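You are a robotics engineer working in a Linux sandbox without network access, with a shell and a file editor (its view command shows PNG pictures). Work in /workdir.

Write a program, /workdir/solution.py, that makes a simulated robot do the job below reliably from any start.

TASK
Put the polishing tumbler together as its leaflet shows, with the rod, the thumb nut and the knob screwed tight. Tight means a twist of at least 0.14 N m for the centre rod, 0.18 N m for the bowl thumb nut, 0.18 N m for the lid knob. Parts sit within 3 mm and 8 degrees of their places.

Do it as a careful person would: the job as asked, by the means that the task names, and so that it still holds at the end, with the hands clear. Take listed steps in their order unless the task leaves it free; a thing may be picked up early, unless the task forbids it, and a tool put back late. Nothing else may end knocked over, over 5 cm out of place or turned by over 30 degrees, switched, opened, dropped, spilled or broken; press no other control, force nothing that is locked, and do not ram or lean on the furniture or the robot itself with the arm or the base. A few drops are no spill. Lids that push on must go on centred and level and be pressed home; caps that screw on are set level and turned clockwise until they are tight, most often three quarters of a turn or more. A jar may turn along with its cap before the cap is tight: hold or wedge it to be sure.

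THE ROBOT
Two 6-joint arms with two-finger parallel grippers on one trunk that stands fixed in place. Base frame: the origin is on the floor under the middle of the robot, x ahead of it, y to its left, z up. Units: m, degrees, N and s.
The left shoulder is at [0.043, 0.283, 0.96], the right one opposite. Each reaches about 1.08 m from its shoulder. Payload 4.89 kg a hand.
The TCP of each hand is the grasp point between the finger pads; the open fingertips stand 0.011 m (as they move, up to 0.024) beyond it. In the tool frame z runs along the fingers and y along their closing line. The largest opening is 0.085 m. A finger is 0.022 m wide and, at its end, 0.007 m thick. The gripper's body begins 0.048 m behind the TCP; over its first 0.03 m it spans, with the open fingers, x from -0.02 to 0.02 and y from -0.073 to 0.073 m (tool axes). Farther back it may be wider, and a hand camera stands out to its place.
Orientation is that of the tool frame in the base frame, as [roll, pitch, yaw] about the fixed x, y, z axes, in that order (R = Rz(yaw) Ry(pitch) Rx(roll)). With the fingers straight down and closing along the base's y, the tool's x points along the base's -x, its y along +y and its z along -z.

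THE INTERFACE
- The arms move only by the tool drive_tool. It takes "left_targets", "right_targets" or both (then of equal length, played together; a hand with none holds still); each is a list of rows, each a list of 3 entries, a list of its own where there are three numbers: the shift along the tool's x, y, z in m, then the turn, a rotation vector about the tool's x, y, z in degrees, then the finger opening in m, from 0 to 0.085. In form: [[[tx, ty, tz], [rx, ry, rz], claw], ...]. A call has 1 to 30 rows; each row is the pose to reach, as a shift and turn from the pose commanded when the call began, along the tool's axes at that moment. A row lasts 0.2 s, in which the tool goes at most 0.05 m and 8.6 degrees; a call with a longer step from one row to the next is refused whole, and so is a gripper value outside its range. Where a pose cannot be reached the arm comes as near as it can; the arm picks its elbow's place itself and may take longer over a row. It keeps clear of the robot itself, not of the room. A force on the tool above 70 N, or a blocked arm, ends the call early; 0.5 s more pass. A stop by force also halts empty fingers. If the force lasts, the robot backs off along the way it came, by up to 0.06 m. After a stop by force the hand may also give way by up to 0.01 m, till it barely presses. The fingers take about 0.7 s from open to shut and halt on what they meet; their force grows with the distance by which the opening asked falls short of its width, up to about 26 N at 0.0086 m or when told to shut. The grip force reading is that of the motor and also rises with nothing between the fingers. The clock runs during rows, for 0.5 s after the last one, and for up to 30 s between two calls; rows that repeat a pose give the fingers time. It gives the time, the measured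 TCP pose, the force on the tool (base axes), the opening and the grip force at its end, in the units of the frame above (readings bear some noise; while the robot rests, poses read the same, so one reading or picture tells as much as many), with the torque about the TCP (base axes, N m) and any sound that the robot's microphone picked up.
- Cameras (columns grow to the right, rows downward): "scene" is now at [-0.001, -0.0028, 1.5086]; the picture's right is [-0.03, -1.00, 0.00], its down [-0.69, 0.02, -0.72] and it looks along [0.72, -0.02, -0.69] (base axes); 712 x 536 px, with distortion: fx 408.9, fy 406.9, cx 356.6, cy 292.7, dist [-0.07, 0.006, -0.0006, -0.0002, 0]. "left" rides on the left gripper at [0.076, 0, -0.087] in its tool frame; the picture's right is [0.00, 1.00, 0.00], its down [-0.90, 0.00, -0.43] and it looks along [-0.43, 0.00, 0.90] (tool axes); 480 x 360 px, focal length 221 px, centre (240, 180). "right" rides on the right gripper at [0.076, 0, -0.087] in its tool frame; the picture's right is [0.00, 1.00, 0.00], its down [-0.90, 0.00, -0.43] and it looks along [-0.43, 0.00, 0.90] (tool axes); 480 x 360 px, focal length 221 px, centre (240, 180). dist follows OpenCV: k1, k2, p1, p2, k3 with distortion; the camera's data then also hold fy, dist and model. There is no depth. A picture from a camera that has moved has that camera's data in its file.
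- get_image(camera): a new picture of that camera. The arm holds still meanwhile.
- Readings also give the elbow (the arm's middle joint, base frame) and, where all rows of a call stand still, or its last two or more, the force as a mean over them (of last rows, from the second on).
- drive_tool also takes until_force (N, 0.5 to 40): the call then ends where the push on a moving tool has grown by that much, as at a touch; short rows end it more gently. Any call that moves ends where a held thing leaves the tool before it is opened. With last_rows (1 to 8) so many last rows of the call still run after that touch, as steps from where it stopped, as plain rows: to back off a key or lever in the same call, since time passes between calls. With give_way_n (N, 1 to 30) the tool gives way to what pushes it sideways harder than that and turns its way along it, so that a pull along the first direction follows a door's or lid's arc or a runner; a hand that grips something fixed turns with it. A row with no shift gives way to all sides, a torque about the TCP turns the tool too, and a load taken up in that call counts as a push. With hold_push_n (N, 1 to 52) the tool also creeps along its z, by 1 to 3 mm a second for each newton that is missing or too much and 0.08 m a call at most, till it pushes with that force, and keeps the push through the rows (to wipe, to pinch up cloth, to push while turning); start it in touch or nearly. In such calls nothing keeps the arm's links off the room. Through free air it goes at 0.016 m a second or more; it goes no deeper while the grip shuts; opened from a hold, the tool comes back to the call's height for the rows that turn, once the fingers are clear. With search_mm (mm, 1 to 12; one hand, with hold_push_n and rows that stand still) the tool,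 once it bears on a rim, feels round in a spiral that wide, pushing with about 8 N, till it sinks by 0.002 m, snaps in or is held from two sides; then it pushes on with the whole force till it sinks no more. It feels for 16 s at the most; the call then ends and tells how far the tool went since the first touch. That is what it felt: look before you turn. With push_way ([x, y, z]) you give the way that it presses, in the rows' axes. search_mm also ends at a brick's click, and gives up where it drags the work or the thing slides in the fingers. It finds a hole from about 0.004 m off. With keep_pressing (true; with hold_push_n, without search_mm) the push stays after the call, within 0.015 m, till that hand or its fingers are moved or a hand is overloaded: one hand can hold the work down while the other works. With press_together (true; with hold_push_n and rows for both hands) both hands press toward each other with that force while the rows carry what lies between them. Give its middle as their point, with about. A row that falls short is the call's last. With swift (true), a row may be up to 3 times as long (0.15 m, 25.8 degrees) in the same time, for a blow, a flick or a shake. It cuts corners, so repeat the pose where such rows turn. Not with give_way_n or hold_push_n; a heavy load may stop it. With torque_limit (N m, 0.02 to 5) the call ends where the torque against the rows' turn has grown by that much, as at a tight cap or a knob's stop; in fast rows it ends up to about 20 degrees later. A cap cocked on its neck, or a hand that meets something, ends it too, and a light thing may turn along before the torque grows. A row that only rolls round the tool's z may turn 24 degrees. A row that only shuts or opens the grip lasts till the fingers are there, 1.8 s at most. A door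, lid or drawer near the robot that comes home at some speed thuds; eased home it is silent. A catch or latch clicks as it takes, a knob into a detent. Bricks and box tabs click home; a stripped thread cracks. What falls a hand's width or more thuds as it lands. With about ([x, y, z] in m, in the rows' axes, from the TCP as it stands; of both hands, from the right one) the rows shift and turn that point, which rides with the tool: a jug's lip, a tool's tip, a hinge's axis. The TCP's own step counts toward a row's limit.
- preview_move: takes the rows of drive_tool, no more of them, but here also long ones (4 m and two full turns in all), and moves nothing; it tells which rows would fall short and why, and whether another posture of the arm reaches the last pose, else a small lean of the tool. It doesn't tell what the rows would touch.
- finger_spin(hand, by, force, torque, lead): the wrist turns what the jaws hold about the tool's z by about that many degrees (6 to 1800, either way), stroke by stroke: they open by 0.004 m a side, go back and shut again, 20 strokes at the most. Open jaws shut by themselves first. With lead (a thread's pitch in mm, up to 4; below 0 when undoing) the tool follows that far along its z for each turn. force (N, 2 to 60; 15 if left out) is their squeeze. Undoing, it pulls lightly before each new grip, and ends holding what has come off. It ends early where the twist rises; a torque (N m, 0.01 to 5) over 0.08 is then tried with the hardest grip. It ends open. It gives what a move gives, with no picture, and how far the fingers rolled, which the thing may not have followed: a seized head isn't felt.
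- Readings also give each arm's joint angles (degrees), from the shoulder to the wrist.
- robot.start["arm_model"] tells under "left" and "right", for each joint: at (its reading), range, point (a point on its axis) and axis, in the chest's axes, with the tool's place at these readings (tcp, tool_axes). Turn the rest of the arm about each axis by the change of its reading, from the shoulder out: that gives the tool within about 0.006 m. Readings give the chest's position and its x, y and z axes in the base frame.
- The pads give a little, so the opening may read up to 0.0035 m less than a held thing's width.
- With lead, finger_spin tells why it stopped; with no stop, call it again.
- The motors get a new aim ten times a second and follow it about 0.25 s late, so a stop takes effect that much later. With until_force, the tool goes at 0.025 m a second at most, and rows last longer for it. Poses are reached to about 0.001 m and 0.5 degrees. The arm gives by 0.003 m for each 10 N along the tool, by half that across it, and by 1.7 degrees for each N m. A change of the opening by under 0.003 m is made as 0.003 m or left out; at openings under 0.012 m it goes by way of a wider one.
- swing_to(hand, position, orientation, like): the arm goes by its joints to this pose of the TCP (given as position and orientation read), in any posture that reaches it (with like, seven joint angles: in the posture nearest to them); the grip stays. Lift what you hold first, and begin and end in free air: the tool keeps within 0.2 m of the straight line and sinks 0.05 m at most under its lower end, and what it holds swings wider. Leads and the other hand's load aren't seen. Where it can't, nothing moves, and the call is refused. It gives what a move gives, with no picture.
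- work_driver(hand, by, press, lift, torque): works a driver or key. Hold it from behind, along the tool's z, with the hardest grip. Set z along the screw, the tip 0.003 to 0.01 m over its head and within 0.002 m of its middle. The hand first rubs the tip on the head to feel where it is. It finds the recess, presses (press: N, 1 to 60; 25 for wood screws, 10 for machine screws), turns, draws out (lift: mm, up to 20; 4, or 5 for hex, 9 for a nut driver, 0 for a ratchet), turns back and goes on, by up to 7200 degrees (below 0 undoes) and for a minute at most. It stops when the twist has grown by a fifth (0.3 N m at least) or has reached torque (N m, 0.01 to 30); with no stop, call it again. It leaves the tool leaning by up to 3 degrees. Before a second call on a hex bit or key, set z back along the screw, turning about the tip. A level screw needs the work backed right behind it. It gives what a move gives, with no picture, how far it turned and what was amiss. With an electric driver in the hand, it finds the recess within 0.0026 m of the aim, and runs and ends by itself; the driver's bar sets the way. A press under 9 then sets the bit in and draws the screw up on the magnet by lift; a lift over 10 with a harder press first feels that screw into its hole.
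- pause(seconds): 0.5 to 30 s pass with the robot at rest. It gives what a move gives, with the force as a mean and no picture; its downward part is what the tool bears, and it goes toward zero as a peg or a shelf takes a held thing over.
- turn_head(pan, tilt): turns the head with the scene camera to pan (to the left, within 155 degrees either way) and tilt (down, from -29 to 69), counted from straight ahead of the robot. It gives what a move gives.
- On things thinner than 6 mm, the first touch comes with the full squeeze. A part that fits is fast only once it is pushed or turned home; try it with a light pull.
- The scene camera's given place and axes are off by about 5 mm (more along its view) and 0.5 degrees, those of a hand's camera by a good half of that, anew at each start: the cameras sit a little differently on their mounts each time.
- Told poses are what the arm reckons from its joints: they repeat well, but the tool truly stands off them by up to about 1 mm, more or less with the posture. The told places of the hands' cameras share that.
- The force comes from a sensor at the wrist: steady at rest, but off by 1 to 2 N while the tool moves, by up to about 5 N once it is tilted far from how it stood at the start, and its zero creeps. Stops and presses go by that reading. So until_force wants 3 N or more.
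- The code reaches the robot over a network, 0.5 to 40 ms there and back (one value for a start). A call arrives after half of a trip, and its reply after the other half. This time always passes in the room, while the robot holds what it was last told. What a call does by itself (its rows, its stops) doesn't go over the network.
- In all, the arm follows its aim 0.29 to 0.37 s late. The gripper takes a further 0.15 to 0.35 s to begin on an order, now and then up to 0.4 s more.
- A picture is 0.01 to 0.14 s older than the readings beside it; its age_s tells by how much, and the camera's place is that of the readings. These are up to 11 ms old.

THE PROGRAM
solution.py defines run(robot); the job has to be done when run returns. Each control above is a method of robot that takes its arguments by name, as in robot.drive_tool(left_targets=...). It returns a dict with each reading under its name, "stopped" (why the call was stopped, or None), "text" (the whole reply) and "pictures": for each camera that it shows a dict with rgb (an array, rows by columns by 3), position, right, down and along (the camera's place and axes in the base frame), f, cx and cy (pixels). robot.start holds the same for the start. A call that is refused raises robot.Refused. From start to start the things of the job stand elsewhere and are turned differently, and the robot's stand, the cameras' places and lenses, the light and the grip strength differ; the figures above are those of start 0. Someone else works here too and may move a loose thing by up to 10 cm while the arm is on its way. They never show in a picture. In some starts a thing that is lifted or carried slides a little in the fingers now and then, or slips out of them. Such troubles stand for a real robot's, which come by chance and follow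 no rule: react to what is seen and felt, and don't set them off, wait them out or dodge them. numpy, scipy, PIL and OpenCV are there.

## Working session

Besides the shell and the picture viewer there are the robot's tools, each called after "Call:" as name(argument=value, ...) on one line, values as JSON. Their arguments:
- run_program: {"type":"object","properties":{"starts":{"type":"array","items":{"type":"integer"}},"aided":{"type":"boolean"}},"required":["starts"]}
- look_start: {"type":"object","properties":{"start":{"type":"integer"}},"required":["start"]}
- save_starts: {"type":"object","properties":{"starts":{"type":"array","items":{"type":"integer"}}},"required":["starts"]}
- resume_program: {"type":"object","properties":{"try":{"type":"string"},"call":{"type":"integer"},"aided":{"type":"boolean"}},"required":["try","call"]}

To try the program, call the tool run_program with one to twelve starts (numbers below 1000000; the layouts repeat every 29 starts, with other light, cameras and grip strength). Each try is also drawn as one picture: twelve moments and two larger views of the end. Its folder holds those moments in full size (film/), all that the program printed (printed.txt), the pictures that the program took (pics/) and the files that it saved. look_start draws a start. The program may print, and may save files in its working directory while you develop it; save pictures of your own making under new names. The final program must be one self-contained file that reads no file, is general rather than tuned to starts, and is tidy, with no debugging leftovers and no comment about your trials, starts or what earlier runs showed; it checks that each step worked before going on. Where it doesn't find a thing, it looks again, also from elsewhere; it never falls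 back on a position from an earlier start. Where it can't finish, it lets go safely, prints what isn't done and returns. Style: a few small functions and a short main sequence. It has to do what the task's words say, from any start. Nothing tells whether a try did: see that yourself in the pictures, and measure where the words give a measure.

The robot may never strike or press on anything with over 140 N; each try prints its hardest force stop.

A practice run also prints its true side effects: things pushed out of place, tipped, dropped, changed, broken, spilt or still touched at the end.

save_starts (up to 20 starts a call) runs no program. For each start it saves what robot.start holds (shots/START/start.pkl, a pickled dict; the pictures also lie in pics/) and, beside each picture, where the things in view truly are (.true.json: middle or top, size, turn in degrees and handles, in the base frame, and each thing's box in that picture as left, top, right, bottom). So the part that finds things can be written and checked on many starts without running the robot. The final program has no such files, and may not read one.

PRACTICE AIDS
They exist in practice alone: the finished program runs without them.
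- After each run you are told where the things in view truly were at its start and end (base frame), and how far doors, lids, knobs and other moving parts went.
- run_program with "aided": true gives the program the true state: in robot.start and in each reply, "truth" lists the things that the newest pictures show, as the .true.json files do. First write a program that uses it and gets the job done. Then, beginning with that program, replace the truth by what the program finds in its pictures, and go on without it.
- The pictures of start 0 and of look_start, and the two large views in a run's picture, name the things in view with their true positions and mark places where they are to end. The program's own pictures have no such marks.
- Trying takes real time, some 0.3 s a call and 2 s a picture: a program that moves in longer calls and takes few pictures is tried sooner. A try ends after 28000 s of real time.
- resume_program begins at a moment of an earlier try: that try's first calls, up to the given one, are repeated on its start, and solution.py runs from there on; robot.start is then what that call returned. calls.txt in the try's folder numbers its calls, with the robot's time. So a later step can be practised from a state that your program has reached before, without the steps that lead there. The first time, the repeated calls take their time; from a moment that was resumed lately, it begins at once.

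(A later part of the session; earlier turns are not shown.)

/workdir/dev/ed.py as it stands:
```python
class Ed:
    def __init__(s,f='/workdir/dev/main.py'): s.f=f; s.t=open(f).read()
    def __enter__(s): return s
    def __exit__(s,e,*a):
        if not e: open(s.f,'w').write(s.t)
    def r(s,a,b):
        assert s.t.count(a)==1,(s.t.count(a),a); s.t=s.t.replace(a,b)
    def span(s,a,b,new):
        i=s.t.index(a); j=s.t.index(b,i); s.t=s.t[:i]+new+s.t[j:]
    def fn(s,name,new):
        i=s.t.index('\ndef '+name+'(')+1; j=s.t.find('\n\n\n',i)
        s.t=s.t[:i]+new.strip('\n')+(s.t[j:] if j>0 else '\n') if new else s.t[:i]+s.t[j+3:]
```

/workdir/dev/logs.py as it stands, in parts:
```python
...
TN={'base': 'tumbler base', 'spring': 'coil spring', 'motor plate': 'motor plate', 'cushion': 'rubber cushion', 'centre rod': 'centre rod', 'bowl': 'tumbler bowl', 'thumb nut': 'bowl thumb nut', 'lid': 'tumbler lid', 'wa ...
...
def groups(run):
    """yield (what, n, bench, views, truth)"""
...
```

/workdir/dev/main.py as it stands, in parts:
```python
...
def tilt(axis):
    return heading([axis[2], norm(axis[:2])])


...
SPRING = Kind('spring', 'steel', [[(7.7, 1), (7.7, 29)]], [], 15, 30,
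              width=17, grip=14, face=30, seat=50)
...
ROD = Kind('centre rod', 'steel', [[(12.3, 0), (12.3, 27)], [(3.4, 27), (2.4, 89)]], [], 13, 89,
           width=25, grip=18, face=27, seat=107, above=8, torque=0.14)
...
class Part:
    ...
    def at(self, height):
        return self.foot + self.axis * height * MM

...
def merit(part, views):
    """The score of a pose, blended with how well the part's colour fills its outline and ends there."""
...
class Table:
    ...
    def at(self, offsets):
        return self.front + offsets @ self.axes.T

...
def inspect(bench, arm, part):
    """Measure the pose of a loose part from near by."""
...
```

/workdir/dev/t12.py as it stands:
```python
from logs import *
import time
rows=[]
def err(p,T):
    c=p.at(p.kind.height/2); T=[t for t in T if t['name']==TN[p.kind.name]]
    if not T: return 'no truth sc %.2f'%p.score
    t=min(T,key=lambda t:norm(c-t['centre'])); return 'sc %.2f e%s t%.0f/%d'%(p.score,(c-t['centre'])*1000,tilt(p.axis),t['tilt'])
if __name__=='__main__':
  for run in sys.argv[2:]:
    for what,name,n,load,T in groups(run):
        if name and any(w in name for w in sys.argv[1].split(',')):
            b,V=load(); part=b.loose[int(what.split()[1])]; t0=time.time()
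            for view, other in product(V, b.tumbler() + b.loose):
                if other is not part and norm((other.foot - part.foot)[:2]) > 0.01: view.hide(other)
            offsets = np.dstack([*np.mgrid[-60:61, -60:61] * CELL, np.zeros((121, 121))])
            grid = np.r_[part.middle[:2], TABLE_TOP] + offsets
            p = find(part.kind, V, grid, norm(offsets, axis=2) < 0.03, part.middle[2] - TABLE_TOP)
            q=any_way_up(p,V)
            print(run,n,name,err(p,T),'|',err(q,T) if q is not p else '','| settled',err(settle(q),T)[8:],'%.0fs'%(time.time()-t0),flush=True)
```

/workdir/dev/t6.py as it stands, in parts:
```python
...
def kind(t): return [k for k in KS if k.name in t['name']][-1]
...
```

```bash
cd /workdir/dev && cp /tmp/main_before.py main.py && cat > e55.py <<'EOF'
from ed import Ed
with Ed('main.py') as e:
    e.r("""    tests = {'red'""","""    brown = np.minimum(0.09 - abs(grey + 0.03), red - 0.06) / 0.03
    tests = {'red'""")
    e.r("""[(0.09 - abs(grey + 0.03)) / 0.03, (0.17 - abs(blue + 0.27)) / 0.03, (red - 0.06) / 0.03]}""",
        """[np.maximum(brown, rgb[..., 0] / 5 - 49), (0.17 - abs(blue + 0.27)) / 0.03]}""")
EOF
python e55.py; (OMP_NUM_THREADS=1 python t57.py none,bright,warm 014_start5 > /tmp/b.txt 2>&1; cat /tmp/b.txt); cd ..; grep -H 'inspect.* \(centre rod\|spring\) at' runs/0{28,29,33,34}*/printed.txt | sed 's/runs.//; s/.printed.txt//; s/ at \[.*\] tilt \([0-9]*\) hd/ tilt \1 hd/; s/| ERR.*//' | awk '{print $NF, $0}' | sort -n | head -14; grep -H 'inspect.* centre rod at' runs/0{28,29,33,34}*/printed.txt | wc -l
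```

```text
014_start5 none survey missing 0 wrong [] | Gbase 0.94/0.4 s 0.64/0.6 s 0.64/0.5 s 0.65/0.2 s^90 0.68/0.9 p 0.98/0.3 Gplate 0.93/0.3 c 0.97/0.0 r^90 0.63/1.1 r^95 0.51/1.5 r 0.62/0.5 b 0.85/0.1 n 0.79/0.1 l 0.95/0.2 w 0.89/0.2 k^28 0.70/0.4
014_start5 bright survey missing 0 wrong [] | Gbase 0.94/0.4 s 0.62/0.7 s 0.65/0.5 s 0.65/0.2 s^90 0.68/0.9 p 0.98/0.3 Gplate 0.93/0.3 c 0.97/0.0 r^90 0.64/1.2 r^95 0.51/1.5 r 0.66/0.5 b 0.84/0.1 n 0.79/0.2 l 0.87/0.2 w 0.89/0.2 k^28 0.71/0.3
014_start5 warm survey missing 0 wrong [] | Gbase 0.94/0.4 s 0.62/0.7 s 0.60/0.7 s 0.57/0.3 s^90 0.61/1.1 p 0.98/0.3 Gplate 0.93/0.3 c 0.98/0.0 r^90 0.62/1.4 r^95 0.49/1.4 r 0.58/0.7 b 0.86/0.1 n 0.79/0.1 l 0.94/0.2 w 0.87/0.2 k^28 0.70/0.3
0.35 029_start51:[1370 #605] inspect right centre rod tilt 95 hd -170 turn 0.0 sc 0.35 
0.36 029_start116:[1148 #495] inspect right centre rod tilt 166 hd 44 turn 0.0 sc 0.36 
0.36 029_start45:[ 558 #267] inspect right centre rod tilt 175 hd 35 turn 0.0 sc 0.36 
0.36 029_start55:[ 673 #303] inspect right centre rod tilt 171 hd 100 turn 0.0 sc 0.36 
0.37 028_start20:[ 564 #249] inspect right centre rod tilt 169 hd 40 turn 0.0 sc 0.37
0.37 029_start45:[ 997 #421] inspect right centre rod tilt 165 hd 91 turn 0.0 sc 0.37 
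0.37 029_start45:[1581 #639] inspect right centre rod tilt 172 hd 63 turn 0.0 sc 0.37 
0.37 029_start45:[1898 #751] inspect right centre rod tilt 170 hd 53 turn 0.0 sc 0.37 
0.37 029_start51:[ 864 #395] inspect right centre rod tilt 169 hd 49 turn 0.0 sc 0.37 
0.37 029_start51:[ 993 #447] inspect left centre rod tilt 100 hd 80 turn 0.0 sc 0.37 
0.37 029_start51:[1192 #529] inspect right centre rod tilt 90 hd -176 turn 0.0 sc 0.37 
0.38 029_start116:[1127 #489] inspect right centre rod tilt 164 hd 43 turn 0.0 sc 0.38 
0.38 029_start45:[ 765 #341] inspect right centre rod tilt 169 hd 83 turn 0.0 sc 0.38 
0.38 029_start45:[ 877 #384] inspect right centre rod tilt 102 hd 96 turn 0.0 sc 0.38 
167
```

```bash
cd /workdir; grep -H 'inspect.* \(centre rod\|spring\) at' runs/0{33,34}*/printed.txt | sed 's/runs.//; s/.printed.txt//; s/ at \[.*\] tilt \([0-9]*\) hd/ tilt \1 hd/; s/| ERR.*//' | awk '{print $NF, $0}' | sort -n | head -8; sed -n '/^def table_tint/,/^class View/p' dev/main.py; awk 'length > 120' dev/main.py
```

```text
0.40 034_start160:[ 504 #229] inspect right centre rod tilt 90 hd -175 turn 210.0 sc 0.40
0.43 033_start149:[ 462 #218] inspect right centre rod tilt 90 hd 137 turn 255.0 sc 0.43
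0.43 034_start162:[ 634 #281] inspect right centre rod tilt 90 hd -173 turn 225.0 sc 0.43
0.45 033_start146:[ 570 #267] inspect right centre rod tilt 90 hd -178 turn 105.0 sc 0.45
0.46 034_start169:[ 578 #269] inspect right centre rod tilt 90 hd -175 turn 105.0 sc 0.46
0.50 034_start172:[ 526 #260] inspect right centre rod tilt 90 hd 41 turn 0.0 sc 0.50
0.51 034_start164:[ 740 #326] inspect right centre rod tilt 97 hd -158 turn 0.0 sc 0.51
0.51 034_start169:[ 526 #250] inspect right centre rod tilt 90 hd 75 turn 0.0 sc 0.51
def table_tint(rgb):
    """The green of the table as this camera shows it: the greenest of the picture's dull colours."""
    hues, light = chroma(rgb, 1.4)
    hues = hues[(light > np.log(45)) & (rgb.max(axis=2) < 235)]
    warmth = hues @ (1, -1)
    hues = hues[abs(warmth - np.percentile(warmth, 22)) < 0.2]
    tint = np.median(hues[hues.sum(axis=1).argsort()[:len(hues) // 10]], axis=0)
    for spread in (0.06, 0.06, 0.05, 0.04):
        tint = np.median(hues[norm(hues - tint, axis=1) < spread], axis=0)
    return tint


def colour_maps(rgb, tint):
    """For each colour a picture that is 1 where it shows and -1 where it doesn't."""
    grain = np.median(abs(chroma(rgb, 0.7)[0] - chroma(rgb, 1.4)[0]))
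    hues, light = chroma(rgb, max(0.7, 9 * grain ** 0.5))
    red, blue = np.moveaxis(hues - tint, 2, 0)
    grey = 0.64 * red + 0.77 * blue     # zero on both the table and the wooden boards
    ground = abs(grey) < 0.04
    grey -= np.median(grey[ground])
    glare = (light - 5.42) / 0.05
    light = light - np.median((light - 1.2 * red)[ground])
    neutral = np.minimum((grey - 0.065) / 0.04, (0.3 - abs(red - 0.15)) / 0.05)
    warm = np.minimum((grey - 0.04) / 0.03, (red - blue) / 0.04)
    brown = np.minimum(0.09 - abs(grey + 0.03), red - 0.06) / 0.03
    tests = {'red': [(red - 0.6) / 0.2],
             'yellow': [(-0.17 - grey) / 0.1],
             'steel': [cv2.morphologyEx(neutral, cv2.MORPH_CLOSE, np.ones((3, 3)))],
             'black': [neutral, (-0.1 - light) / 0.2],
             'smoke': [(grey - 0.045) / 0.03, (blue - red + 0.02) / 0.04, (light + 0.2) / 0.1, -glare],
             'white': [np.maximum(warm, glare), (blue + 0.08) / 0.05, (light + 0.1) / 0.2],
             'green': [(0.06 - abs(grey)) / 0.03, (0.08 - abs(red + 0.01)) / 0.03, -glare],
             'wood': [np.maximum(brown, rgb[..., 0] / 5 - 49), (0.17 - abs(blue + 0.27)) / 0.03]}
    return {name: np.clip(np.min(test, axis=0), -1, 1).astype(np.float32) for name, test in tests.items()}


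class View:
```

```bash
cd /workdir/dev; grep 'inspect.*centre rod' ../runs/014_start6/printed.txt | cut -c1-40; cat t15.py; OMP_NUM_THREADS=1 python t15.py 034_start160:229:100 033_start149:218:100 014_start6:$(grep 'inspect.*centre rod' ../runs/014_start6/printed.txt | sed -n 2p | sed 's/.*#\([0-9]*\)\].*/\1/'):100
```

```text
[ 422 #197] inspect right centre rod at 
[ 471 #217] inspect right centre rod at 
[ 514 #236] inspect right centre rod at 
# show inspect fits:  t15.py RUN:call ...
from logs import *
from t12 import err
rows=[]
for a in sys.argv[1:]:
    run,n=a.split(':')[:2]; r=int((a.split(':')+[40])[2])
    for what,name,k,load,T in groups(run):
        if name and k>=int(n):
            b,V=load(); part=b.loose[int(what.split()[1])]
            main.close_views=lambda *a: V
            try: inspect(b,V[0].arm,part)
            except Trouble as e: print(e)
            print(run,k,name,err(part,T)); c=part.middle
            rows.append([crop(v,c,r,260) for v in V[:3]]+[crop(v,c,r,260,m=part.kind.colour,parts=[part]) for v in V[:3]]); break
save(rows)
034_start160 229 centre rod no truth sc 0.40
033_start149 218 centre rod no truth sc 0.43
014_start6 217 centre rod sc 0.36 e[ 1.5  0.7 -0.5] t90/90
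```

View /workdir/pics/m.png

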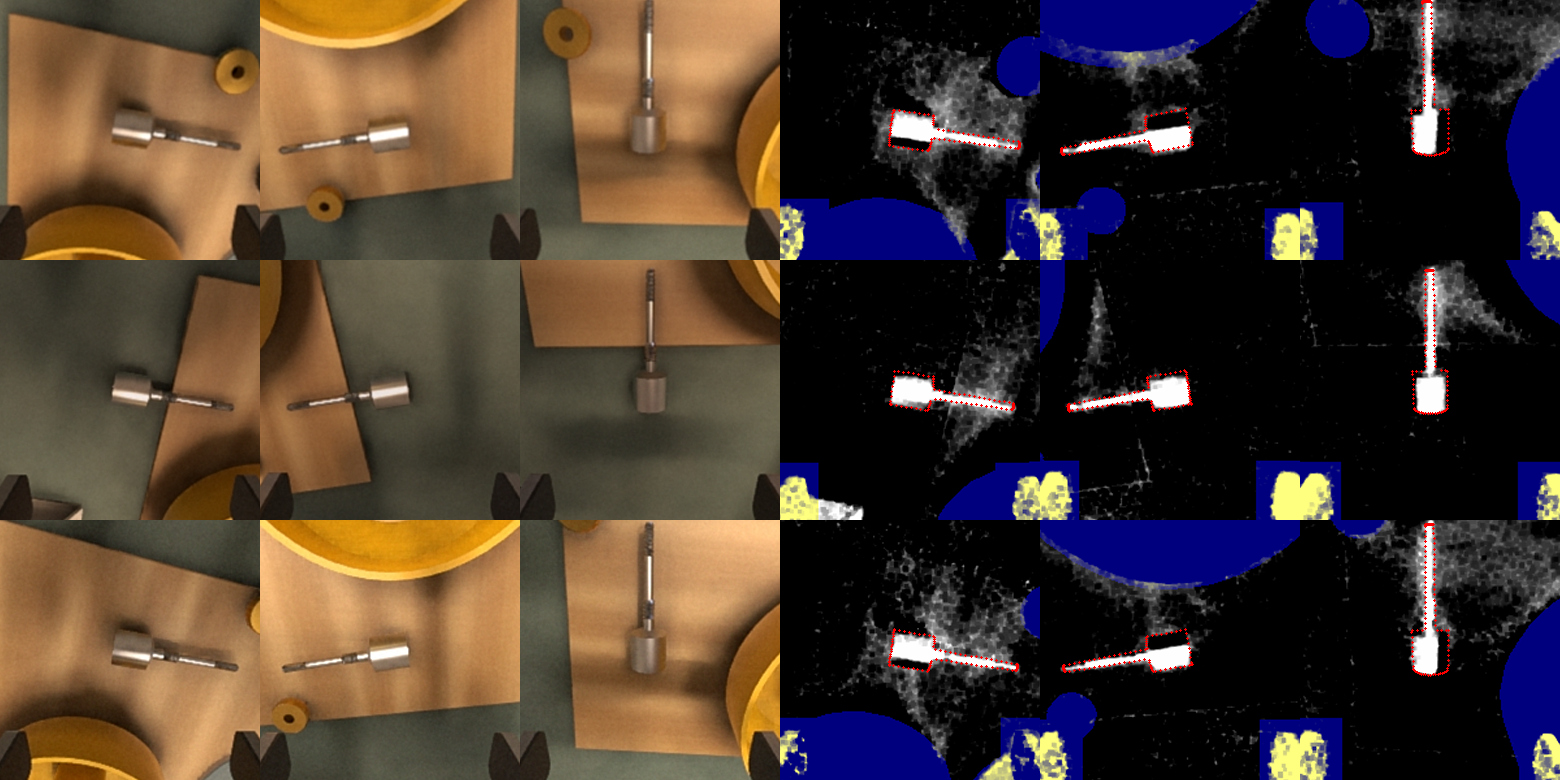

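```bash
cd /workdir/dev; cat > t60.py <<'EOF'
from logs import *
import os
s0=main.settle; last=[]
def st(p): r=s0(p); last.append((p,r)); return r
main.settle=st
out=[]
for run in sys.argv[2:]:
    if not os.path.exists(f'/workdir/runs/{run}/log.pkl'): continue
    for what,name,n,load,T in groups(run):
        if name in('centre rod','spring') and T:
            b,V=load(); part=b.loose[int(what.split()[1])]; V=V[:3]; main.close_views=lambda *a: V
            if len(V)<3: continue
            try: inspect(b,V[0].arm,part)
            except Trouble: pass
            raw,p=last[-1]; c=p.at(p.kind.height/2)
            e=min([norm(c-t['centre'])*1000 for t in T if t['name']==TN[name]],default=999)
            out.append((run,n,name,p.score,merit(p,V),merit(raw,V),tilt(p.axis),e))
    pickle.dump(out,open(sys.argv[1],'wb'))
EOF
R=$(cd ../runs; ls -d 029* 024* 026* 020* 014*); A=$(echo "$R" | sed -n '1~2p'); B=$(echo "$R" | sed -n '2~2p'); (OMP_NUM_THREADS=1 timeout 570 python t60.py /tmp/m1.pkl $A & OMP_NUM_THREADS=1 timeout 570 python t60.py /tmp/m2.pkl $B; wait) 2>&1 | tail -5; python - <<'EOF'
import pickle
O=pickle.load(open('/tmp/m1.pkl','rb'))+pickle.load(open('/tmp/m2.pkl','rb'))
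print(len(O),len({o[0] for o in O}))
for k in('centre rod','spring'):
    for real in(True,False):
        X=sorted([o for o in O if o[2]==k and (o[7]<7)==real],key=lambda o:o[5]*(1 if real else -1))
        print(k,'real' if real else 'false',len(X),' | '.join('%.2f m%.2f t%.0f e%.0f'%(o[3],*o[5:]) for o in X[:12]))
EOF
```

```text
302 30
centre rod real 97 0.34 m0.36 t95 e2 | 0.36 m0.36 t90 e2 | 0.35 m0.37 t90 e1 | 0.40 m0.39 t90 e2 | 0.45 m0.44 t90 e1 | 0.46 m0.44 t95 e2 | 0.43 m0.45 t90 e4 | 0.46 m0.45 t90 e1 | 0.46 m0.47 t90 e1 | 0.47 m0.47 t90 e1 | 0.48 m0.48 t96 e2 | 0.48 m0.48 t90 e1
centre rod false 53 0.48 m0.48 t32 e9 | 0.46 m0.47 t117 e8 | 0.41 m0.42 t171 e88 | 0.41 m0.42 t171 e616 | 0.39 m0.40 t171 e616 | 0.39 m0.40 t170 e615 | 0.39 m0.40 t170 e89 | 0.38 m0.39 t170 e327 | 0.36 m0.39 t171 e87 | 0.37 m0.39 t172 e613 | 0.38 m0.39 t169 e617 | 0.36 m0.39 t175 e610
spring real 152 0.48 m0.50 t0 e1 | 0.51 m0.52 t0 e1 | 0.53 m0.54 t0 e1 | 0.53 m0.55 t0 e1 | 0.52 m0.56 t90 e1 | 0.58 m0.56 t0 e1 | 0.56 m0.56 t0 e3 | 0.56 m0.57 t0 e1 | 0.54 m0.57 t90 e1 | 0.55 m0.57 t0 e1 | 0.54 m0.58 t0 e1 | 0.56 m0.58 t0 e1
spring false 0 
```

```bash
cd /workdir/dev; python - <<'EOF'
import pickle
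O=pickle.load(open('/tmp/m1.pkl','rb'))+pickle.load(open('/tmp/m2.pkl','rb'))
X=sorted([o for o in O if o[2]=='centre rod' and o[7]>=7],key=lambda o:-o[3])
print(' | '.join('%s:%d %.2f t%.0f e%.0f'%(o[0][9:],o[1],o[3],*o[6:]) for o in X))
print([(o[0],o[1],round(o[3],2),round(o[6])) for o in O if o[2]=='centre rod' and o[7]<7 and (o[3]<0.42 or o[6]>110)])
EOF
```

```text
55:417 0.48 t32 e9 | 48:547 0.46 t117 e8 | 55:339 0.41 t171 e88 | 45:571 0.41 t171 e616 | 45:427 0.39 t171 e616 | 45:645 0.39 t170 e615 | 45:378 0.39 t103 e612 | 55:345 0.39 t170 e89 | 51:353 0.38 t101 e594 | 51:453 0.38 t101 e594 | 51:389 0.38 t170 e327 | 45:384 0.38 t102 e612 | 45:341 0.38 t169 e617 | 116:489 0.38 t164 e344 | 45:699 0.38 t102 e612 | 45:745 0.38 t163 e600 | 51:447 0.37 t100 e594 | 45:421 0.37 t165 e619 | 45:751 0.37 t170 e613 | 45:639 0.37 t172 e613 | 51:395 0.37 t169 e327 | 51:529 0.37 t90 e9 | 55:303 0.36 t171 e87 | 45:267 0.36 t175 e610 | 116:495 0.36 t166 e344 | 116:297 0.35 t168 e346 | 45:509 0.35 t172 e609 | 45:765 0.34 t136 e623 | 45:659 0.34 t147 e636 | 45:577 0.34 t163 e603 | 55:309 0.34 t164 e91 | 45:347 0.34 t175 e614 | 51:359 0.34 t90 e538 | 48:478 0.33 t173 e369 | 45:273 0.33 t173 e611 | 51:497 0.33 t90 e525 | 116:427 0.33 t167 e347 | 51:574 0.32 t90 e532 | 116:364 0.32 t99 e291 | 45:608 0.31 t90 e540 | 45:441 0.28 t140 e634 | 55:352 0.28 t90 e293 | 45:311 0.27 t74 e614 | 55:386 0.27 t90 e293 | 51:409 0.26 t90 e513 | 45:540 0.26 t90 e599 | 45:714 0.26 t90 e559 | 48:448 0.25 t121 e26 | 116:502 0.24 t90 e220 | 116:328 0.22 t90 e197 | 116:396 0.21 t90 e202 | 116:458 0.21 t90 e209 | 45:391 0.15 t90 e660
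[('014_start6', 217, np.float64(0.36), 90), ('024_start73', 232, np.float64(0.4), 90), ('029_start51', 314, np.float64(0.35), 90), ('029_start51', 605, np.float64(0.34), 95)]
```

```bash
cd /workdir/dev; cat > e56.py <<'EOF'
from ed import Ed
with Ed('main.py') as e:
    e.r("""    if seen.score < (0.35 if part.kind.colour == 'steel' else 0.5):
        bench.vain.append(part.middle)
        raise""","""    if seen.score < 0.5:
        bench.vain.append(part.middle)
    if seen.score < {ROD: 0.3, SPRING: 0.35}.get(part.kind, 0.5):
        raise""")
    e.r("# places at which the next part was sought in vain","# places at which the next part was missed, or seen only faintly")
    e.r("""    brown = np.minimum(0.09 - abs(grey + 0.03), red - 0.06) / 0.03
""","""    brown = np.minimum(0.09 - abs(grey + 0.03), red - 0.06) / 0.03
    overexposed = (rgb[..., 0] - 245.0) / 5
""")
    e.r("rgb[..., 0] / 5 - 49","overexposed")
EOF
python e56.py; diff main_034.py main.py; cp main.py ../solution.py; python -c "
print([(s,s%29) for s in (123456,810004,810005,810006,810007,810008,810009,810010,810011,810012,810013,810014)])"
```

```text
226c226,228
<     hues = hues[(abs(hues @ (1, -1) - 0.22) < 0.26) & (light > np.log(45)) & (rgb.max(axis=2) < 235)]
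---
>     hues = hues[(light > np.log(45)) & (rgb.max(axis=2) < 235)]
>     warmth = hues @ (1, -1)
>     hues = hues[abs(warmth - np.percentile(warmth, 22)) < 0.2]
235c237,238
<     hues, light = chroma(rgb, 0.7)
---
>     grain = np.median(abs(chroma(rgb, 0.7)[0] - chroma(rgb, 1.4)[0]))
>     hues, light = chroma(rgb, max(0.7, 9 * grain ** 0.5))
243a247,248
>     brown = np.minimum(0.09 - abs(grey + 0.03), red - 0.06) / 0.03
>     overexposed = (rgb[..., 0] - 245.0) / 5
251c256
<              'wood': [(0.09 - abs(grey + 0.03)) / 0.03, (0.17 - abs(blue + 0.27)) / 0.03, (red - 0.06) / 0.03]}
---
>              'wood': [np.maximum(brown, overexposed), (0.17 - abs(blue + 0.27)) / 0.03]}
524c529,532
<             stopped = self.read(self.robot.drive_tool(**{f'{self.side}_targets': rows}, **limits))
---
>             try:
>                 stopped = self.read(self.robot.drive_tool(**{f'{self.side}_targets': rows}, **limits))
>             except self.robot.Refused as refusal:
>                 raise Trouble(refusal) from refusal
592c600
<         self.vain = []                   # places at which the next part was sought in vain
---
>         self.vain = []                   # places at which the next part was missed, or seen only faintly
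737c745
<     if due.colour != 'steel' and all(part.score < 0.5 for part in found if part.kind is due):
---
>     if due.colour not in ('steel', crown.kind.colour) and all(part.score < 0.5 for part in found if part.kind is due):
744c752
<     """Three pictures from around a part, with the other parts left out."""
---
>     """Three pictures from around a part."""
793c801
<     if seen.score < (0.35 if part.kind.colour == 'steel' else 0.5):
---
>     if seen.score < 0.5:
794a803
>     if seen.score < {ROD: 0.3, SPRING: 0.35}.get(part.kind, 0.5):
1160c1169
<     """Feel whether a lost part has fallen on its seat, where steel hardly shows and the cushion offers no grip."""
---
>     """Feel whether a lost part has fallen on its seat, if it would hardly show there or offer no grip."""
1162c1171
<     if bench.surveys == 1 or seat.kind not in (SPRING, CUSHION, ROD):
---
>     if bench.surveys == 1 or seat.kind not in (SPRING, CUSHION, ROD, NUT):
1221c1230
<     except (GiveUp, robot.Refused) as reason:
---
>     except Exception as reason:
1225c1234
<     except (Trouble, robot.Refused) as reason:
---
>     except Trouble as reason:
[(123456, 3), (810004, 5), (810005, 6), (810006, 7), (810007, 8), (810008, 9), (810009, 10), (810010, 11), (810011, 12), (810012, 13), (810013, 14), (810014, 15)]
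```

Call:
run_program(starts=[123456,810004,810005,810006,810007,810008,810009,810010,810011,810012,810013,810014])

```text
start 123456: the program ran to its end; ended at 1408 s after 431 calls; force stops 0; side effects: none; picture: runs/043_start123456/film.png
truly, at the start (base frame, m): tumbler base middle [0.87, -0.015, 0.771], turned -94.0 degrees; coil spring middle [0.742, 0.143, 0.763], turned -84.0 degrees; coil spring middle [0.734, 0.107, 0.763], turned 57.0 degrees; coil spring middle [0.91, 0.13, 0.763], turned 146.0 degrees; coil spring middle [0.788, 0.124, 0.763], turned -173.0 degrees; motor plate middle [0.913, 0.286, 0.792], turned -84.0 degrees; rubber cushion middle [0.744, 0.269, 0.762], turned -84.0 degrees; tumbler bowl middle [0.925, -0.23, 0.783], turned -90.0 degrees; tumbler lid middle [0.745, -0.23, 0.76], turned -90.0 degrees; lid washer middle [0.705, -0.375, 0.758], turned -90.0 degrees; centre rod middle [1.033, -0.4, 0.752], turned -72.0 degrees; bowl thumb nut middle [0.801, -0.423, 0.751], turned 36.0 degrees; lid knob middle [0.764, -0.359, 0.757], turned -137.0 degrees; spring board middle [0.833, 0.238, 0.752], turned -84.0 degrees
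truly, at the end (base frame, m): tumbler base middle [0.841, -0.025, 0.771], turned -94.0 degrees; motor plate middle [0.841, -0.025, 0.814], turned -94.0 degrees; rubber cushion middle [0.841, -0.026, 0.827], turned -105.0 degrees; tumbler bowl middle [0.84, -0.025, 0.864], turned -81.0 degrees; tumbler lid middle [0.84, -0.025, 0.905], turned -74.0 degrees; lid knob middle [0.841, -0.025, 0.932], turned 122.0 degrees

start 810004: the program ran to its end; ended at 1368 s after 426 calls; force stops 0; side effects: none; picture: runs/043_start810004/film.png
truly, at the start (base frame, m): tumbler base middle [0.844, -0.027, 0.771], turned -99.0 degrees; coil spring middle [0.853, 0.082, 0.748], turned 1.0 degrees; coil spring middle [0.675, 0.143, 0.763], turned -111.0 degrees; coil spring middle [0.889, 0.091, 0.755], turned -95.0 degrees; coil spring middle [0.798, 0.112, 0.763], turned 24.0 degrees; motor plate middle [0.915, 0.27, 0.792], turned -90.0 degrees; rubber cushion middle [0.745, 0.27, 0.762], turned -90.0 degrees; tumbler bowl middle [0.925, -0.23, 0.783], turned -90.0 degrees; tumbler lid middle [0.745, -0.23, 0.76], turned -90.0 degrees; lid washer middle [0.705, -0.375, 0.758], turned -90.0 degrees; centre rod middle [1.019, -0.408, 0.76], turned -22.0 degrees; bowl thumb nut middle [0.921, -0.394, 0.755], turned 63.0 degrees; lid knob middle [0.772, -0.427, 0.753], turned -111.0 degrees; bowl board middle [0.835, -0.28, 0.754], turned -90.0 degrees; spring board middle [0.83, 0.23, 0.752], turned -90.0 degrees
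truly, at the end (base frame, m): tumbler base middle [0.845, -0.027, 0.771], turned -99.0 degrees; coil spring middle [0.802, -0.057, 0.805], turned -131.0 degrees; coil spring middle [0.815, 0.016, 0.805], turned -149.0 degrees; motor plate middle [0.845, -0.027, 0.814], turned -99.0 degrees; rubber cushion middle [0.845, -0.026, 0.827], turned -114.0 degrees; tumbler bowl middle [0.844, -0.027, 0.864], turned -71.0 degrees; tumbler lid middle [0.844, -0.027, 0.905], turned -71.0 degrees; lid knob middle [0.845, -0.027, 0.932], turned -157.0 degrees

start 810005: the program ran to its end; ended at 1876 s after 623 calls; force stops 0; side effects: none; picture: runs/043_start810005/film.png
truly, at the start (base frame, m): tumbler base middle [0.822, -0.04, 0.771], turned -92.0 degrees; coil spring middle [0.775, 0.167, 0.763], turned -16.0 degrees; coil spring middle [0.628, 0.146, 0.763], turned 62.0 degrees; coil spring middle [0.728, 0.095, 0.755], turned -124.0 degrees; coil spring middle [0.827, 0.082, 0.748], turned 179.0 degrees; motor plate middle [0.865, 0.27, 0.792], turned -90.0 degrees; rubber cushion middle [0.695, 0.27, 0.762], turned -90.0 degrees; tumbler bowl middle [0.876, -0.244, 0.783], turned -90.0 degrees; tumbler lid middle [0.696, -0.244, 0.76], turned -90.0 degrees; lid washer middle [0.656, -0.389, 0.758], turned -90.0 degrees; centre rod middle [1.026, -0.368, 0.752], turned 135.0 degrees; bowl thumb nut middle [0.779, -0.416, 0.755], turned 177.0 degrees; lid knob middle [0.727, -0.374, 0.757], turned -162.0 degrees; bowl board middle [0.786, -0.294, 0.754], turned -90.0 degrees; spring board middle [0.78, 0.23, 0.752], turned -90.0 degrees
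truly, at the end (base frame, m): tumbler base middle [0.822, -0.04, 0.771], turned -92.0 degrees; motor plate middle [0.822, -0.04, 0.814], turned -90.0 degrees; rubber cushion middle [0.822, -0.039, 0.827], turned -105.0 degrees; tumbler bowl middle [0.821, -0.04, 0.864], turned -77.0 degrees; tumbler lid middle [0.821, -0.04, 0.905], turned -77.0 degrees; lid knob middle [0.822, -0.04, 0.932], turned 82.0 degrees
spring: stopped in row 5 (right hand): the held thing left the tool; the commanded pose is now the measured one
spring: the fingers missed the spring
spring: stopped in row 5 (left hand): the held thing left the tool; the commanded pose is now the measured one
motor plate: the motor plate did not go home

start 810006: the program ran to its end; ended at 1370 s after 422 calls; force stops 0; side effects: none; picture: runs/043_start810006/film.png
truly, at the start (base frame, m): tumbler base middle [0.871, -0.008, 0.771], turned -81.0 degrees; coil spring middle [0.753, 0.115, 0.763], turned -157.0 degrees; coil spring middle [0.834, 0.254, 0.763], turned -108.0 degrees; coil spring middle [0.683, 0.12, 0.763], turned 4.0 degrees; coil spring middle [0.841, 0.156, 0.763], turned 165.0 degrees; motor plate middle [0.923, 0.277, 0.792], turned -90.0 degrees; rubber cushion middle [0.753, 0.277, 0.762], turned -90.0 degrees; tumbler bowl middle [0.925, -0.23, 0.783], turned -90.0 degrees; tumbler lid middle [0.745, -0.23, 0.76], turned -90.0 degrees; lid washer middle [0.705, -0.375, 0.758], turned -90.0 degrees; centre rod middle [0.983, -0.351, 0.76], turned 89.0 degrees; bowl thumb nut middle [0.871, -0.349, 0.755], turned 54.0 degrees; lid knob middle [0.873, -0.423, 0.754], turned 70.0 degrees; bowl board middle [0.835, -0.28, 0.754], turned -90.0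 degrees
truly, at the end (base frame, m): tumbler base middle [0.839, -0.019, 0.771], turned -82.0 degrees; coil spring middle [0.808, -0.061, 0.805], turned -177.0 degrees; coil spring middle [0.797, 0.012, 0.805], turned 16.0 degrees; coil spring middle [0.87, 0.023, 0.805], turned 145.0 degrees; motor plate middle [0.839, -0.019, 0.814], turned -80.0 degrees; rubber cushion middle [0.837, -0.019, 0.827], turned -110.0 degrees; tumbler bowl middle [0.838, -0.019, 0.864], turned -67.0 degrees; tumbler lid middle [0.839, -0.019, 0.905], turned -66.0 degrees; lid knob middle [0.839, -0.019, 0.932], turned -172.0 degrees

start 810007: the program ran to its end; ended at 1446 s after 445 calls; force stops 0; side effects: none; picture: runs/043_start810007/film.png
truly, at the start (base frame, m): tumbler base middle [0.852, -0.088, 0.771], turned -81.0 degrees; coil spring middle [0.706, 0.047, 0.748], turned 4.0 degrees; coil spring middle [0.76, 0.042, 0.755], turned -34.0 degrees; coil spring middle [0.803, 0.135, 0.763], turned 124.0 degrees; coil spring middle [0.846, 0.059, 0.748], turned -170.0 degrees; motor plate middle [0.871, 0.255, 0.792], turned -84.0 degrees; rubber cushion middle [0.702, 0.238, 0.762], turned -84.0 degrees; tumbler bowl middle [0.875, -0.28, 0.783], turned -90.0 degrees; tumbler lid middle [0.695, -0.28, 0.76], turned -90.0 degrees; lid washer middle [0.655, -0.425, 0.758], turned -90.0 degrees; centre rod middle [1.01, -0.421, 0.752], turned 27.0 degrees; bowl thumb nut middle [0.714, -0.384, 0.755], turned 91.0 degrees; lid knob middle [0.763, -0.43, 0.757], turned 66.0 degrees; bowl board middle [0.785, -0.33, 0.754], turned -90.0 degrees; spring board middle [0.791, 0.207, 0.752], turned -84.0 degrees
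truly, at the end (base frame, m): tumbler base middle [0.852, -0.088, 0.771], turned -81.0 degrees; motor plate middle [0.852, -0.088, 0.814], turned -81.0 degrees; tumbler bowl middle [0.853, -0.088, 0.864], turned -81.0 degrees; tumbler lid middle [0.852, -0.088, 0.905], turned -81.0 degrees; lid washer middle [0.852, -0.088, 0.92], turned -65.0 degrees; centre rod middle [0.852, -0.088, 0.892], turned -49.0 degrees; bowl thumb nut middle [0.852, -0.088, 0.888], turned 97.0 degrees; lid knob middle [0.852, -0.088, 0.932], turned -15.0 degrees
spring: the fingers met something on their way to the spring

start 810008: the program ran to its end; ended at 1359 s after 411 calls; force stops 0; side effects: none; picture: runs/043_start810008/film.png
truly, at the start (base frame, m): tumbler base middle [0.743, -0.041, 0.771], turned -89.0 degrees; coil spring middle [0.804, 0.172, 0.763], turned 19.0 degrees; coil spring middle [0.736, 0.138, 0.763], turned -72.0 degrees; coil spring middle [0.796, 0.123, 0.763], turned 51.0 degrees; coil spring middle [0.843, 0.092, 0.755], turned -76.0 degrees; motor plate middle [0.88, 0.284, 0.792], turned -90.0 degrees; rubber cushion middle [0.71, 0.283, 0.762], turned -90.0 degrees; tumbler bowl middle [0.878, -0.244, 0.783], turned -93.0 degrees; tumbler lid middle [0.698, -0.236, 0.76], turned -93.0 degrees; lid washer middle [0.651, -0.379, 0.758], turned -93.0 degrees; centre rod middle [0.966, -0.409, 0.752], turned -131.0 degrees; bowl thumb nut middle [0.874, -0.411, 0.755], turned 38.0 degrees; lid knob middle [0.769, -0.361, 0.757], turned 156.0 degrees; spring board middle [0.795, 0.243, 0.752], turned -90.0 degrees; bowl board middle [0.786, -0.29, 0.754], turned -93.0 degrees
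truly, at the end (base frame, m): tumbler base middle [0.743, -0.041, 0.771], turned -89.0 degrees; coil spring middle [0.706, -0.078, 0.805], turned -98.0 degrees; motor plate middle [0.743, -0.041, 0.814], turned -89.0 degrees; rubber cushion middle [0.743, -0.043, 0.827], turned -120.0 degrees; tumbler bowl middle [0.744, -0.042, 0.864], turned -78.0 degrees; tumbler lid middle [0.744, -0.041, 0.905], turned -76.0 degrees; lid knob middle [0.743, -0.041, 0.932], turned 63.0 degrees

start 810009: the program ran to its end; ended at 1341 s after 408 calls; force stops 0; side effects: none; picture: runs/043_start810009/film.png
truly, at the start (base frame, m): tumbler base middle [0.777, -0.017, 0.771], turned -87.0 degrees; coil spring middle [0.798, 0.107, 0.763], turned 97.0 degrees; coil spring middle [0.775, 0.174, 0.763], turned 149.0 degrees; coil spring middle [0.757, 0.078, 0.748], turned -4.0 degrees; coil spring middle [0.86, 0.145, 0.763], turned -90.0 degrees; motor plate middle [0.865, 0.27, 0.792], turned -90.0 degrees; rubber cushion middle [0.695, 0.27, 0.762], turned -90.0 degrees; tumbler bowl middle [0.875, -0.23, 0.783], turned -90.0 degrees; tumbler lid middle [0.659, -0.232, 0.76], turned 35.0 degrees; lid washer middle [0.655, -0.375, 0.758], turned -90.0 degrees; centre rod middle [0.928, -0.373, 0.76], turned -83.0 degrees; bowl thumb nut middle [0.839, -0.363, 0.755], turned 30.0 degrees; lid knob middle [0.748, -0.411, 0.757], turned 121.0 degrees; spring board middle [0.78, 0.23, 0.752], turned -90.0 degrees; bowl board middle [0.785, -0.28, 0.754], turned -90.0 degrees
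truly, at the end (base frame, m): tumbler base middle [0.777, -0.017, 0.771], turned -87.0 degrees; coil spring middle [0.742, -0.055, 0.805], turned -66.0 degrees; motor plate middle [0.777, -0.016, 0.814], turned -87.0 degrees; rubber cushion middle [0.777, -0.018, 0.827], turned -118.0 degrees; tumbler bowl middle [0.777, -0.017, 0.864], turned -74.0 degrees; tumbler lid middle [0.777, -0.017, 0.905], turned 52.0 degrees; lid knob middle [0.777, -0.016, 0.932], turned 23.0 degrees

start 810010: the program ran to its end; ended at 1317 s after 391 calls; force stops 0; side effects: none; picture: runs/043_start810010/film.png
truly, at the start (base frame, m): tumbler base middle [0.801, -0.031, 0.771], turned -99.0 degrees; coil spring middle [0.852, 0.166, 0.763], turned 94.0 degrees; coil spring middle [0.693, 0.101, 0.763], turned 165.0 degrees; coil spring middle [0.835, 0.368, 0.755], turned -75.0 degrees; coil spring middle [0.77, 0.073, 0.748], turned -1.0 degrees; motor plate middle [0.922, 0.258, 0.792], turned -91.0 degrees; rubber cushion middle [0.752, 0.261, 0.762], turned -91.0 degrees; tumbler bowl middle [0.925, -0.23, 0.783], turned -90.0 degrees; tumbler lid middle [0.745, -0.23, 0.76], turned -90.0 degrees; lid washer middle [0.705, -0.375, 0.758], turned -90.0 degrees; centre rod middle [1.004, -0.4, 0.752], turned 171.0 degrees; bowl thumb nut middle [0.836, -0.393, 0.755], turned -66.0 degrees; lid knob middle [0.772, -0.356, 0.757], turned -146.0 degrees; bowl board middle [0.835, -0.28, 0.754], turned -90.0 degrees; spring board middle [0.837, 0.22, 0.752], turned -91.0 degrees
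truly, at the end (base frame, m): tumbler base middle [0.801, -0.031, 0.771], turned -99.0 degrees; coil spring middle [0.759, -0.062, 0.805], turned 125.0 degrees; coil spring middle [0.842, 0.001, 0.805], turned -121.0 degrees; motor plate middle [0.801, -0.031, 0.814], turned -97.0 degrees; rubber cushion middle [0.8, -0.032, 0.827], turned -113.0 degrees; tumbler bowl middle [0.801, -0.031, 0.864], turned -69.0 degrees; tumbler lid middle [0.8, -0.031, 0.905], turned -68.0 degrees; lid knob middle [0.801, -0.031, 0.932], turned 91.0 degrees

start 810011: the program ran to its end; ended at 1290 s after 402 calls; force stops 0; side effects: none; picture: runs/043_start810011/film.png
truly, at the start (base frame, m): tumbler base middle [0.802, -0.085, 0.771], turned -84.0 degrees; coil spring middle [0.764, 0.089, 0.763], turned -93.0 degrees; coil spring middle [0.804, 0.087, 0.763], turned -117.0 degrees; coil spring middle [0.681, 0.054, 0.748], turned 4.0 degrees; coil spring middle [0.856, 0.123, 0.763], turned -89.0 degrees; motor plate middle [0.858, 0.248, 0.792], turned -89.0 degrees; rubber cushion middle [0.688, 0.244, 0.762], turned -89.0 degrees; tumbler bowl middle [0.875, -0.28, 0.783], turned -90.0 degrees; tumbler lid middle [0.653, -0.313, 0.76], turned 173.0 degrees; lid washer middle [0.655, -0.425, 0.758], turned -90.0 degrees; centre rod middle [1.065, -0.369, 0.752], turned 27.0 degrees; bowl thumb nut middle [0.841, -0.459, 0.755], turned 59.0 degrees; lid knob middle [0.74, -0.46, 0.757], turned -108.0 degrees; spring board middle [0.774, 0.206, 0.752], turned -89.0 degrees
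truly, at the end (base frame, m): tumbler base middle [0.802, -0.085, 0.771], turned -84.0 degrees; coil spring middle [0.762, -0.052, 0.805], turned -136.0 degrees; motor plate middle [0.802, -0.085, 0.814], turned -84.0 degrees; rubber cushion middle [0.803, -0.087, 0.827], turned -111.0 degrees; tumbler bowl middle [0.802, -0.085, 0.864], turned -69.0 degrees; tumbler lid middle [0.802, -0.085, 0.905], turned -166.0 degrees; lid knob middle [0.802, -0.085, 0.932], turned 175.0 degrees

start 810012: the program ran to its end; ended at 1396 s after 425 calls; force stops 0; side effects: none; picture: runs/043_start810012/film.png
truly, at the start (base frame, m): tumbler base middle [0.887, -0.07, 0.771], turned -79.0 degrees; coil spring middle [0.699, 0.082, 0.763], turned -6.0 degrees; coil spring middle [0.925, 0.03, 0.748], turned 4.0 degrees; coil spring middle [0.755, 0.075, 0.763], turned -4.0 degrees; coil spring middle [0.857, 0.063, 0.763], turned 14.0 degrees; motor plate middle [0.915, 0.22, 0.792], turned -90.0 degrees; rubber cushion middle [0.745, 0.22, 0.762], turned -90.0 degrees; tumbler bowl middle [0.911, -0.302, 0.783], turned -85.0 degrees; tumbler lid middle [0.732, -0.318, 0.76], turned -85.0 degrees; lid washer middle [0.705, -0.466, 0.758], turned -85.0 degrees; centre rod middle [1.077, -0.425, 0.749], turned -109.0 degrees; bowl thumb nut middle [0.867, -0.419, 0.755], turned -61.0 degrees; lid knob middle [0.814, -0.456, 0.757], turned 5.0 degrees; spring board middle [0.83, 0.18, 0.752], turned -90.0 degrees; bowl board middle [0.826, -0.36, 0.754], turned -85.0 degrees
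truly, at the end (base frame, m): tumbler base middle [0.865, -0.077, 0.771], turned -80.0 degrees; coil spring middle [0.823, -0.047, 0.805], turned -38.0 degrees; coil spring middle [0.835, -0.12, 0.805], turned -63.0 degrees; motor plate middle [0.866, -0.077, 0.814], turned -80.0 degrees; tumbler bowl middle [0.866, -0.076, 0.864], turned -73.0 degrees; tumbler lid middle [0.866, -0.077, 0.905], turned -74.0 degrees; centre rod middle [0.866, -0.077, 0.892], turned 158.0 degrees; lid knob middle [0.866, -0.077, 0.932], turned -102.0 degrees

start 810013: the program ran to its end; ended at 1338 s after 411 calls; force stops 0; side effects: none; picture: runs/043_start810013/film.png
truly, at the start (base frame, m): tumbler base middle [0.818, -0.033, 0.771], turned -89.0 degrees; coil spring middle [0.905, 0.093, 0.755], turned 137.0 degrees; coil spring middle [0.814, 0.118, 0.763], turned 111.0 degrees; coil spring middle [0.866, 0.155, 0.763], turned -87.0 degrees; coil spring middle [0.664, 0.136, 0.748], turned 90.0 degrees; motor plate middle [0.925, 0.283, 0.792], turned -87.0 degrees; rubber cushion middle [0.755, 0.275, 0.762], turned -87.0 degrees; tumbler bowl middle [0.926, -0.238, 0.783], turned -91.0 degrees; tumbler lid middle [0.746, -0.235, 0.76], turned -91.0 degrees; lid washer middle [0.703, -0.379, 0.758], turned -91.0 degrees; centre rod middle [0.973, -0.411, 0.76], turned -50.0 degrees; bowl thumb nut middle [0.885, -0.347, 0.755], turned 19.0 degrees; lid knob middle [0.767, -0.385, 0.757], turned 107.0 degrees; bowl board middle [0.835, -0.286, 0.754], turned -91.0 degrees; spring board middle [0.842, 0.239, 0.752], turned -87.0 degrees
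truly, at the end (base frame, m): tumbler base middle [0.818, -0.033, 0.771], turned -89.0 degrees; coil spring middle [0.781, 0.004, 0.805], turned 112.0 degrees; coil spring middle [0.854, 0.004, 0.805], turned -145.0 degrees; coil spring middle [0.78, -0.07, 0.805], turned 6.0 degrees; motor plate middle [0.817, -0.033, 0.814], turned -89.0 degrees; rubber cushion middle [0.817, -0.034, 0.827], turned -117.0 degrees; tumbler bowl middle [0.817, -0.032, 0.864], turned -75.0 degrees; tumbler lid middle [0.817, -0.033, 0.905], turned -75.0 degrees; lid knob middle [0.817, -0.033, 0.932], turned -4.0 degrees

start 810014: the program ran to its end; ended at 1432 s after 468 calls; force stops 0; side effects: none; picture: runs/043_start810014/film.png
truly, at the start (base frame, m): tumbler base middle [0.823, -0.025, 0.771], turned -82.0 degrees; coil spring middle [0.721, 0.112, 0.763], turned 163.0 degrees; coil spring middle [0.772, 0.096, 0.755], turned 16.0 degrees; coil spring middle [0.861, 0.092, 0.755], turned 72.0 degrees; coil spring middle [0.848, 0.173, 0.763], turned -121.0 degrees; motor plate middle [0.915, 0.27, 0.792], turned -90.0 degrees; rubber cushion middle [0.745, 0.27, 0.762], turned -90.0 degrees; tumbler bowl middle [0.906, -0.231, 0.783], turned -88.0 degrees; tumbler lid middle [0.726, -0.238, 0.76], turned -88.0 degrees; lid washer middle [0.692, -0.385, 0.758], turned -88.0 degrees; centre rod middle [1.054, -0.313, 0.749], turned -56.0 degrees; bowl thumb nut middle [0.853, -0.413, 0.755], turned -60.0 degrees; lid knob middle [0.791, -0.347, 0.757], turned 83.0 degrees; spring board middle [0.83, 0.23, 0.752], turned -90.0 degrees
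truly, at the end (base frame, m): tumbler base middle [0.768, -0.016, 0.771], turned -82.0 degrees; coil spring middle [0.738, -0.058, 0.805], turned 167.0 degrees; coil spring middle [0.726, 0.015, 0.805], turned 88.0 degrees; motor plate middle [0.768, -0.016, 0.814], turned -80.0 degrees; rubber cushion middle [0.769, -0.016, 0.827], turned -111.0 degrees; tumbler bowl middle [0.768, -0.015, 0.864], turned -64.0 degrees; tumbler lid middle [0.768, -0.015, 0.905], turned -61.0 degrees; lid knob middle [0.768, -0.016, 0.932], turned -1.0 degrees
spring: the spring did not go home
```

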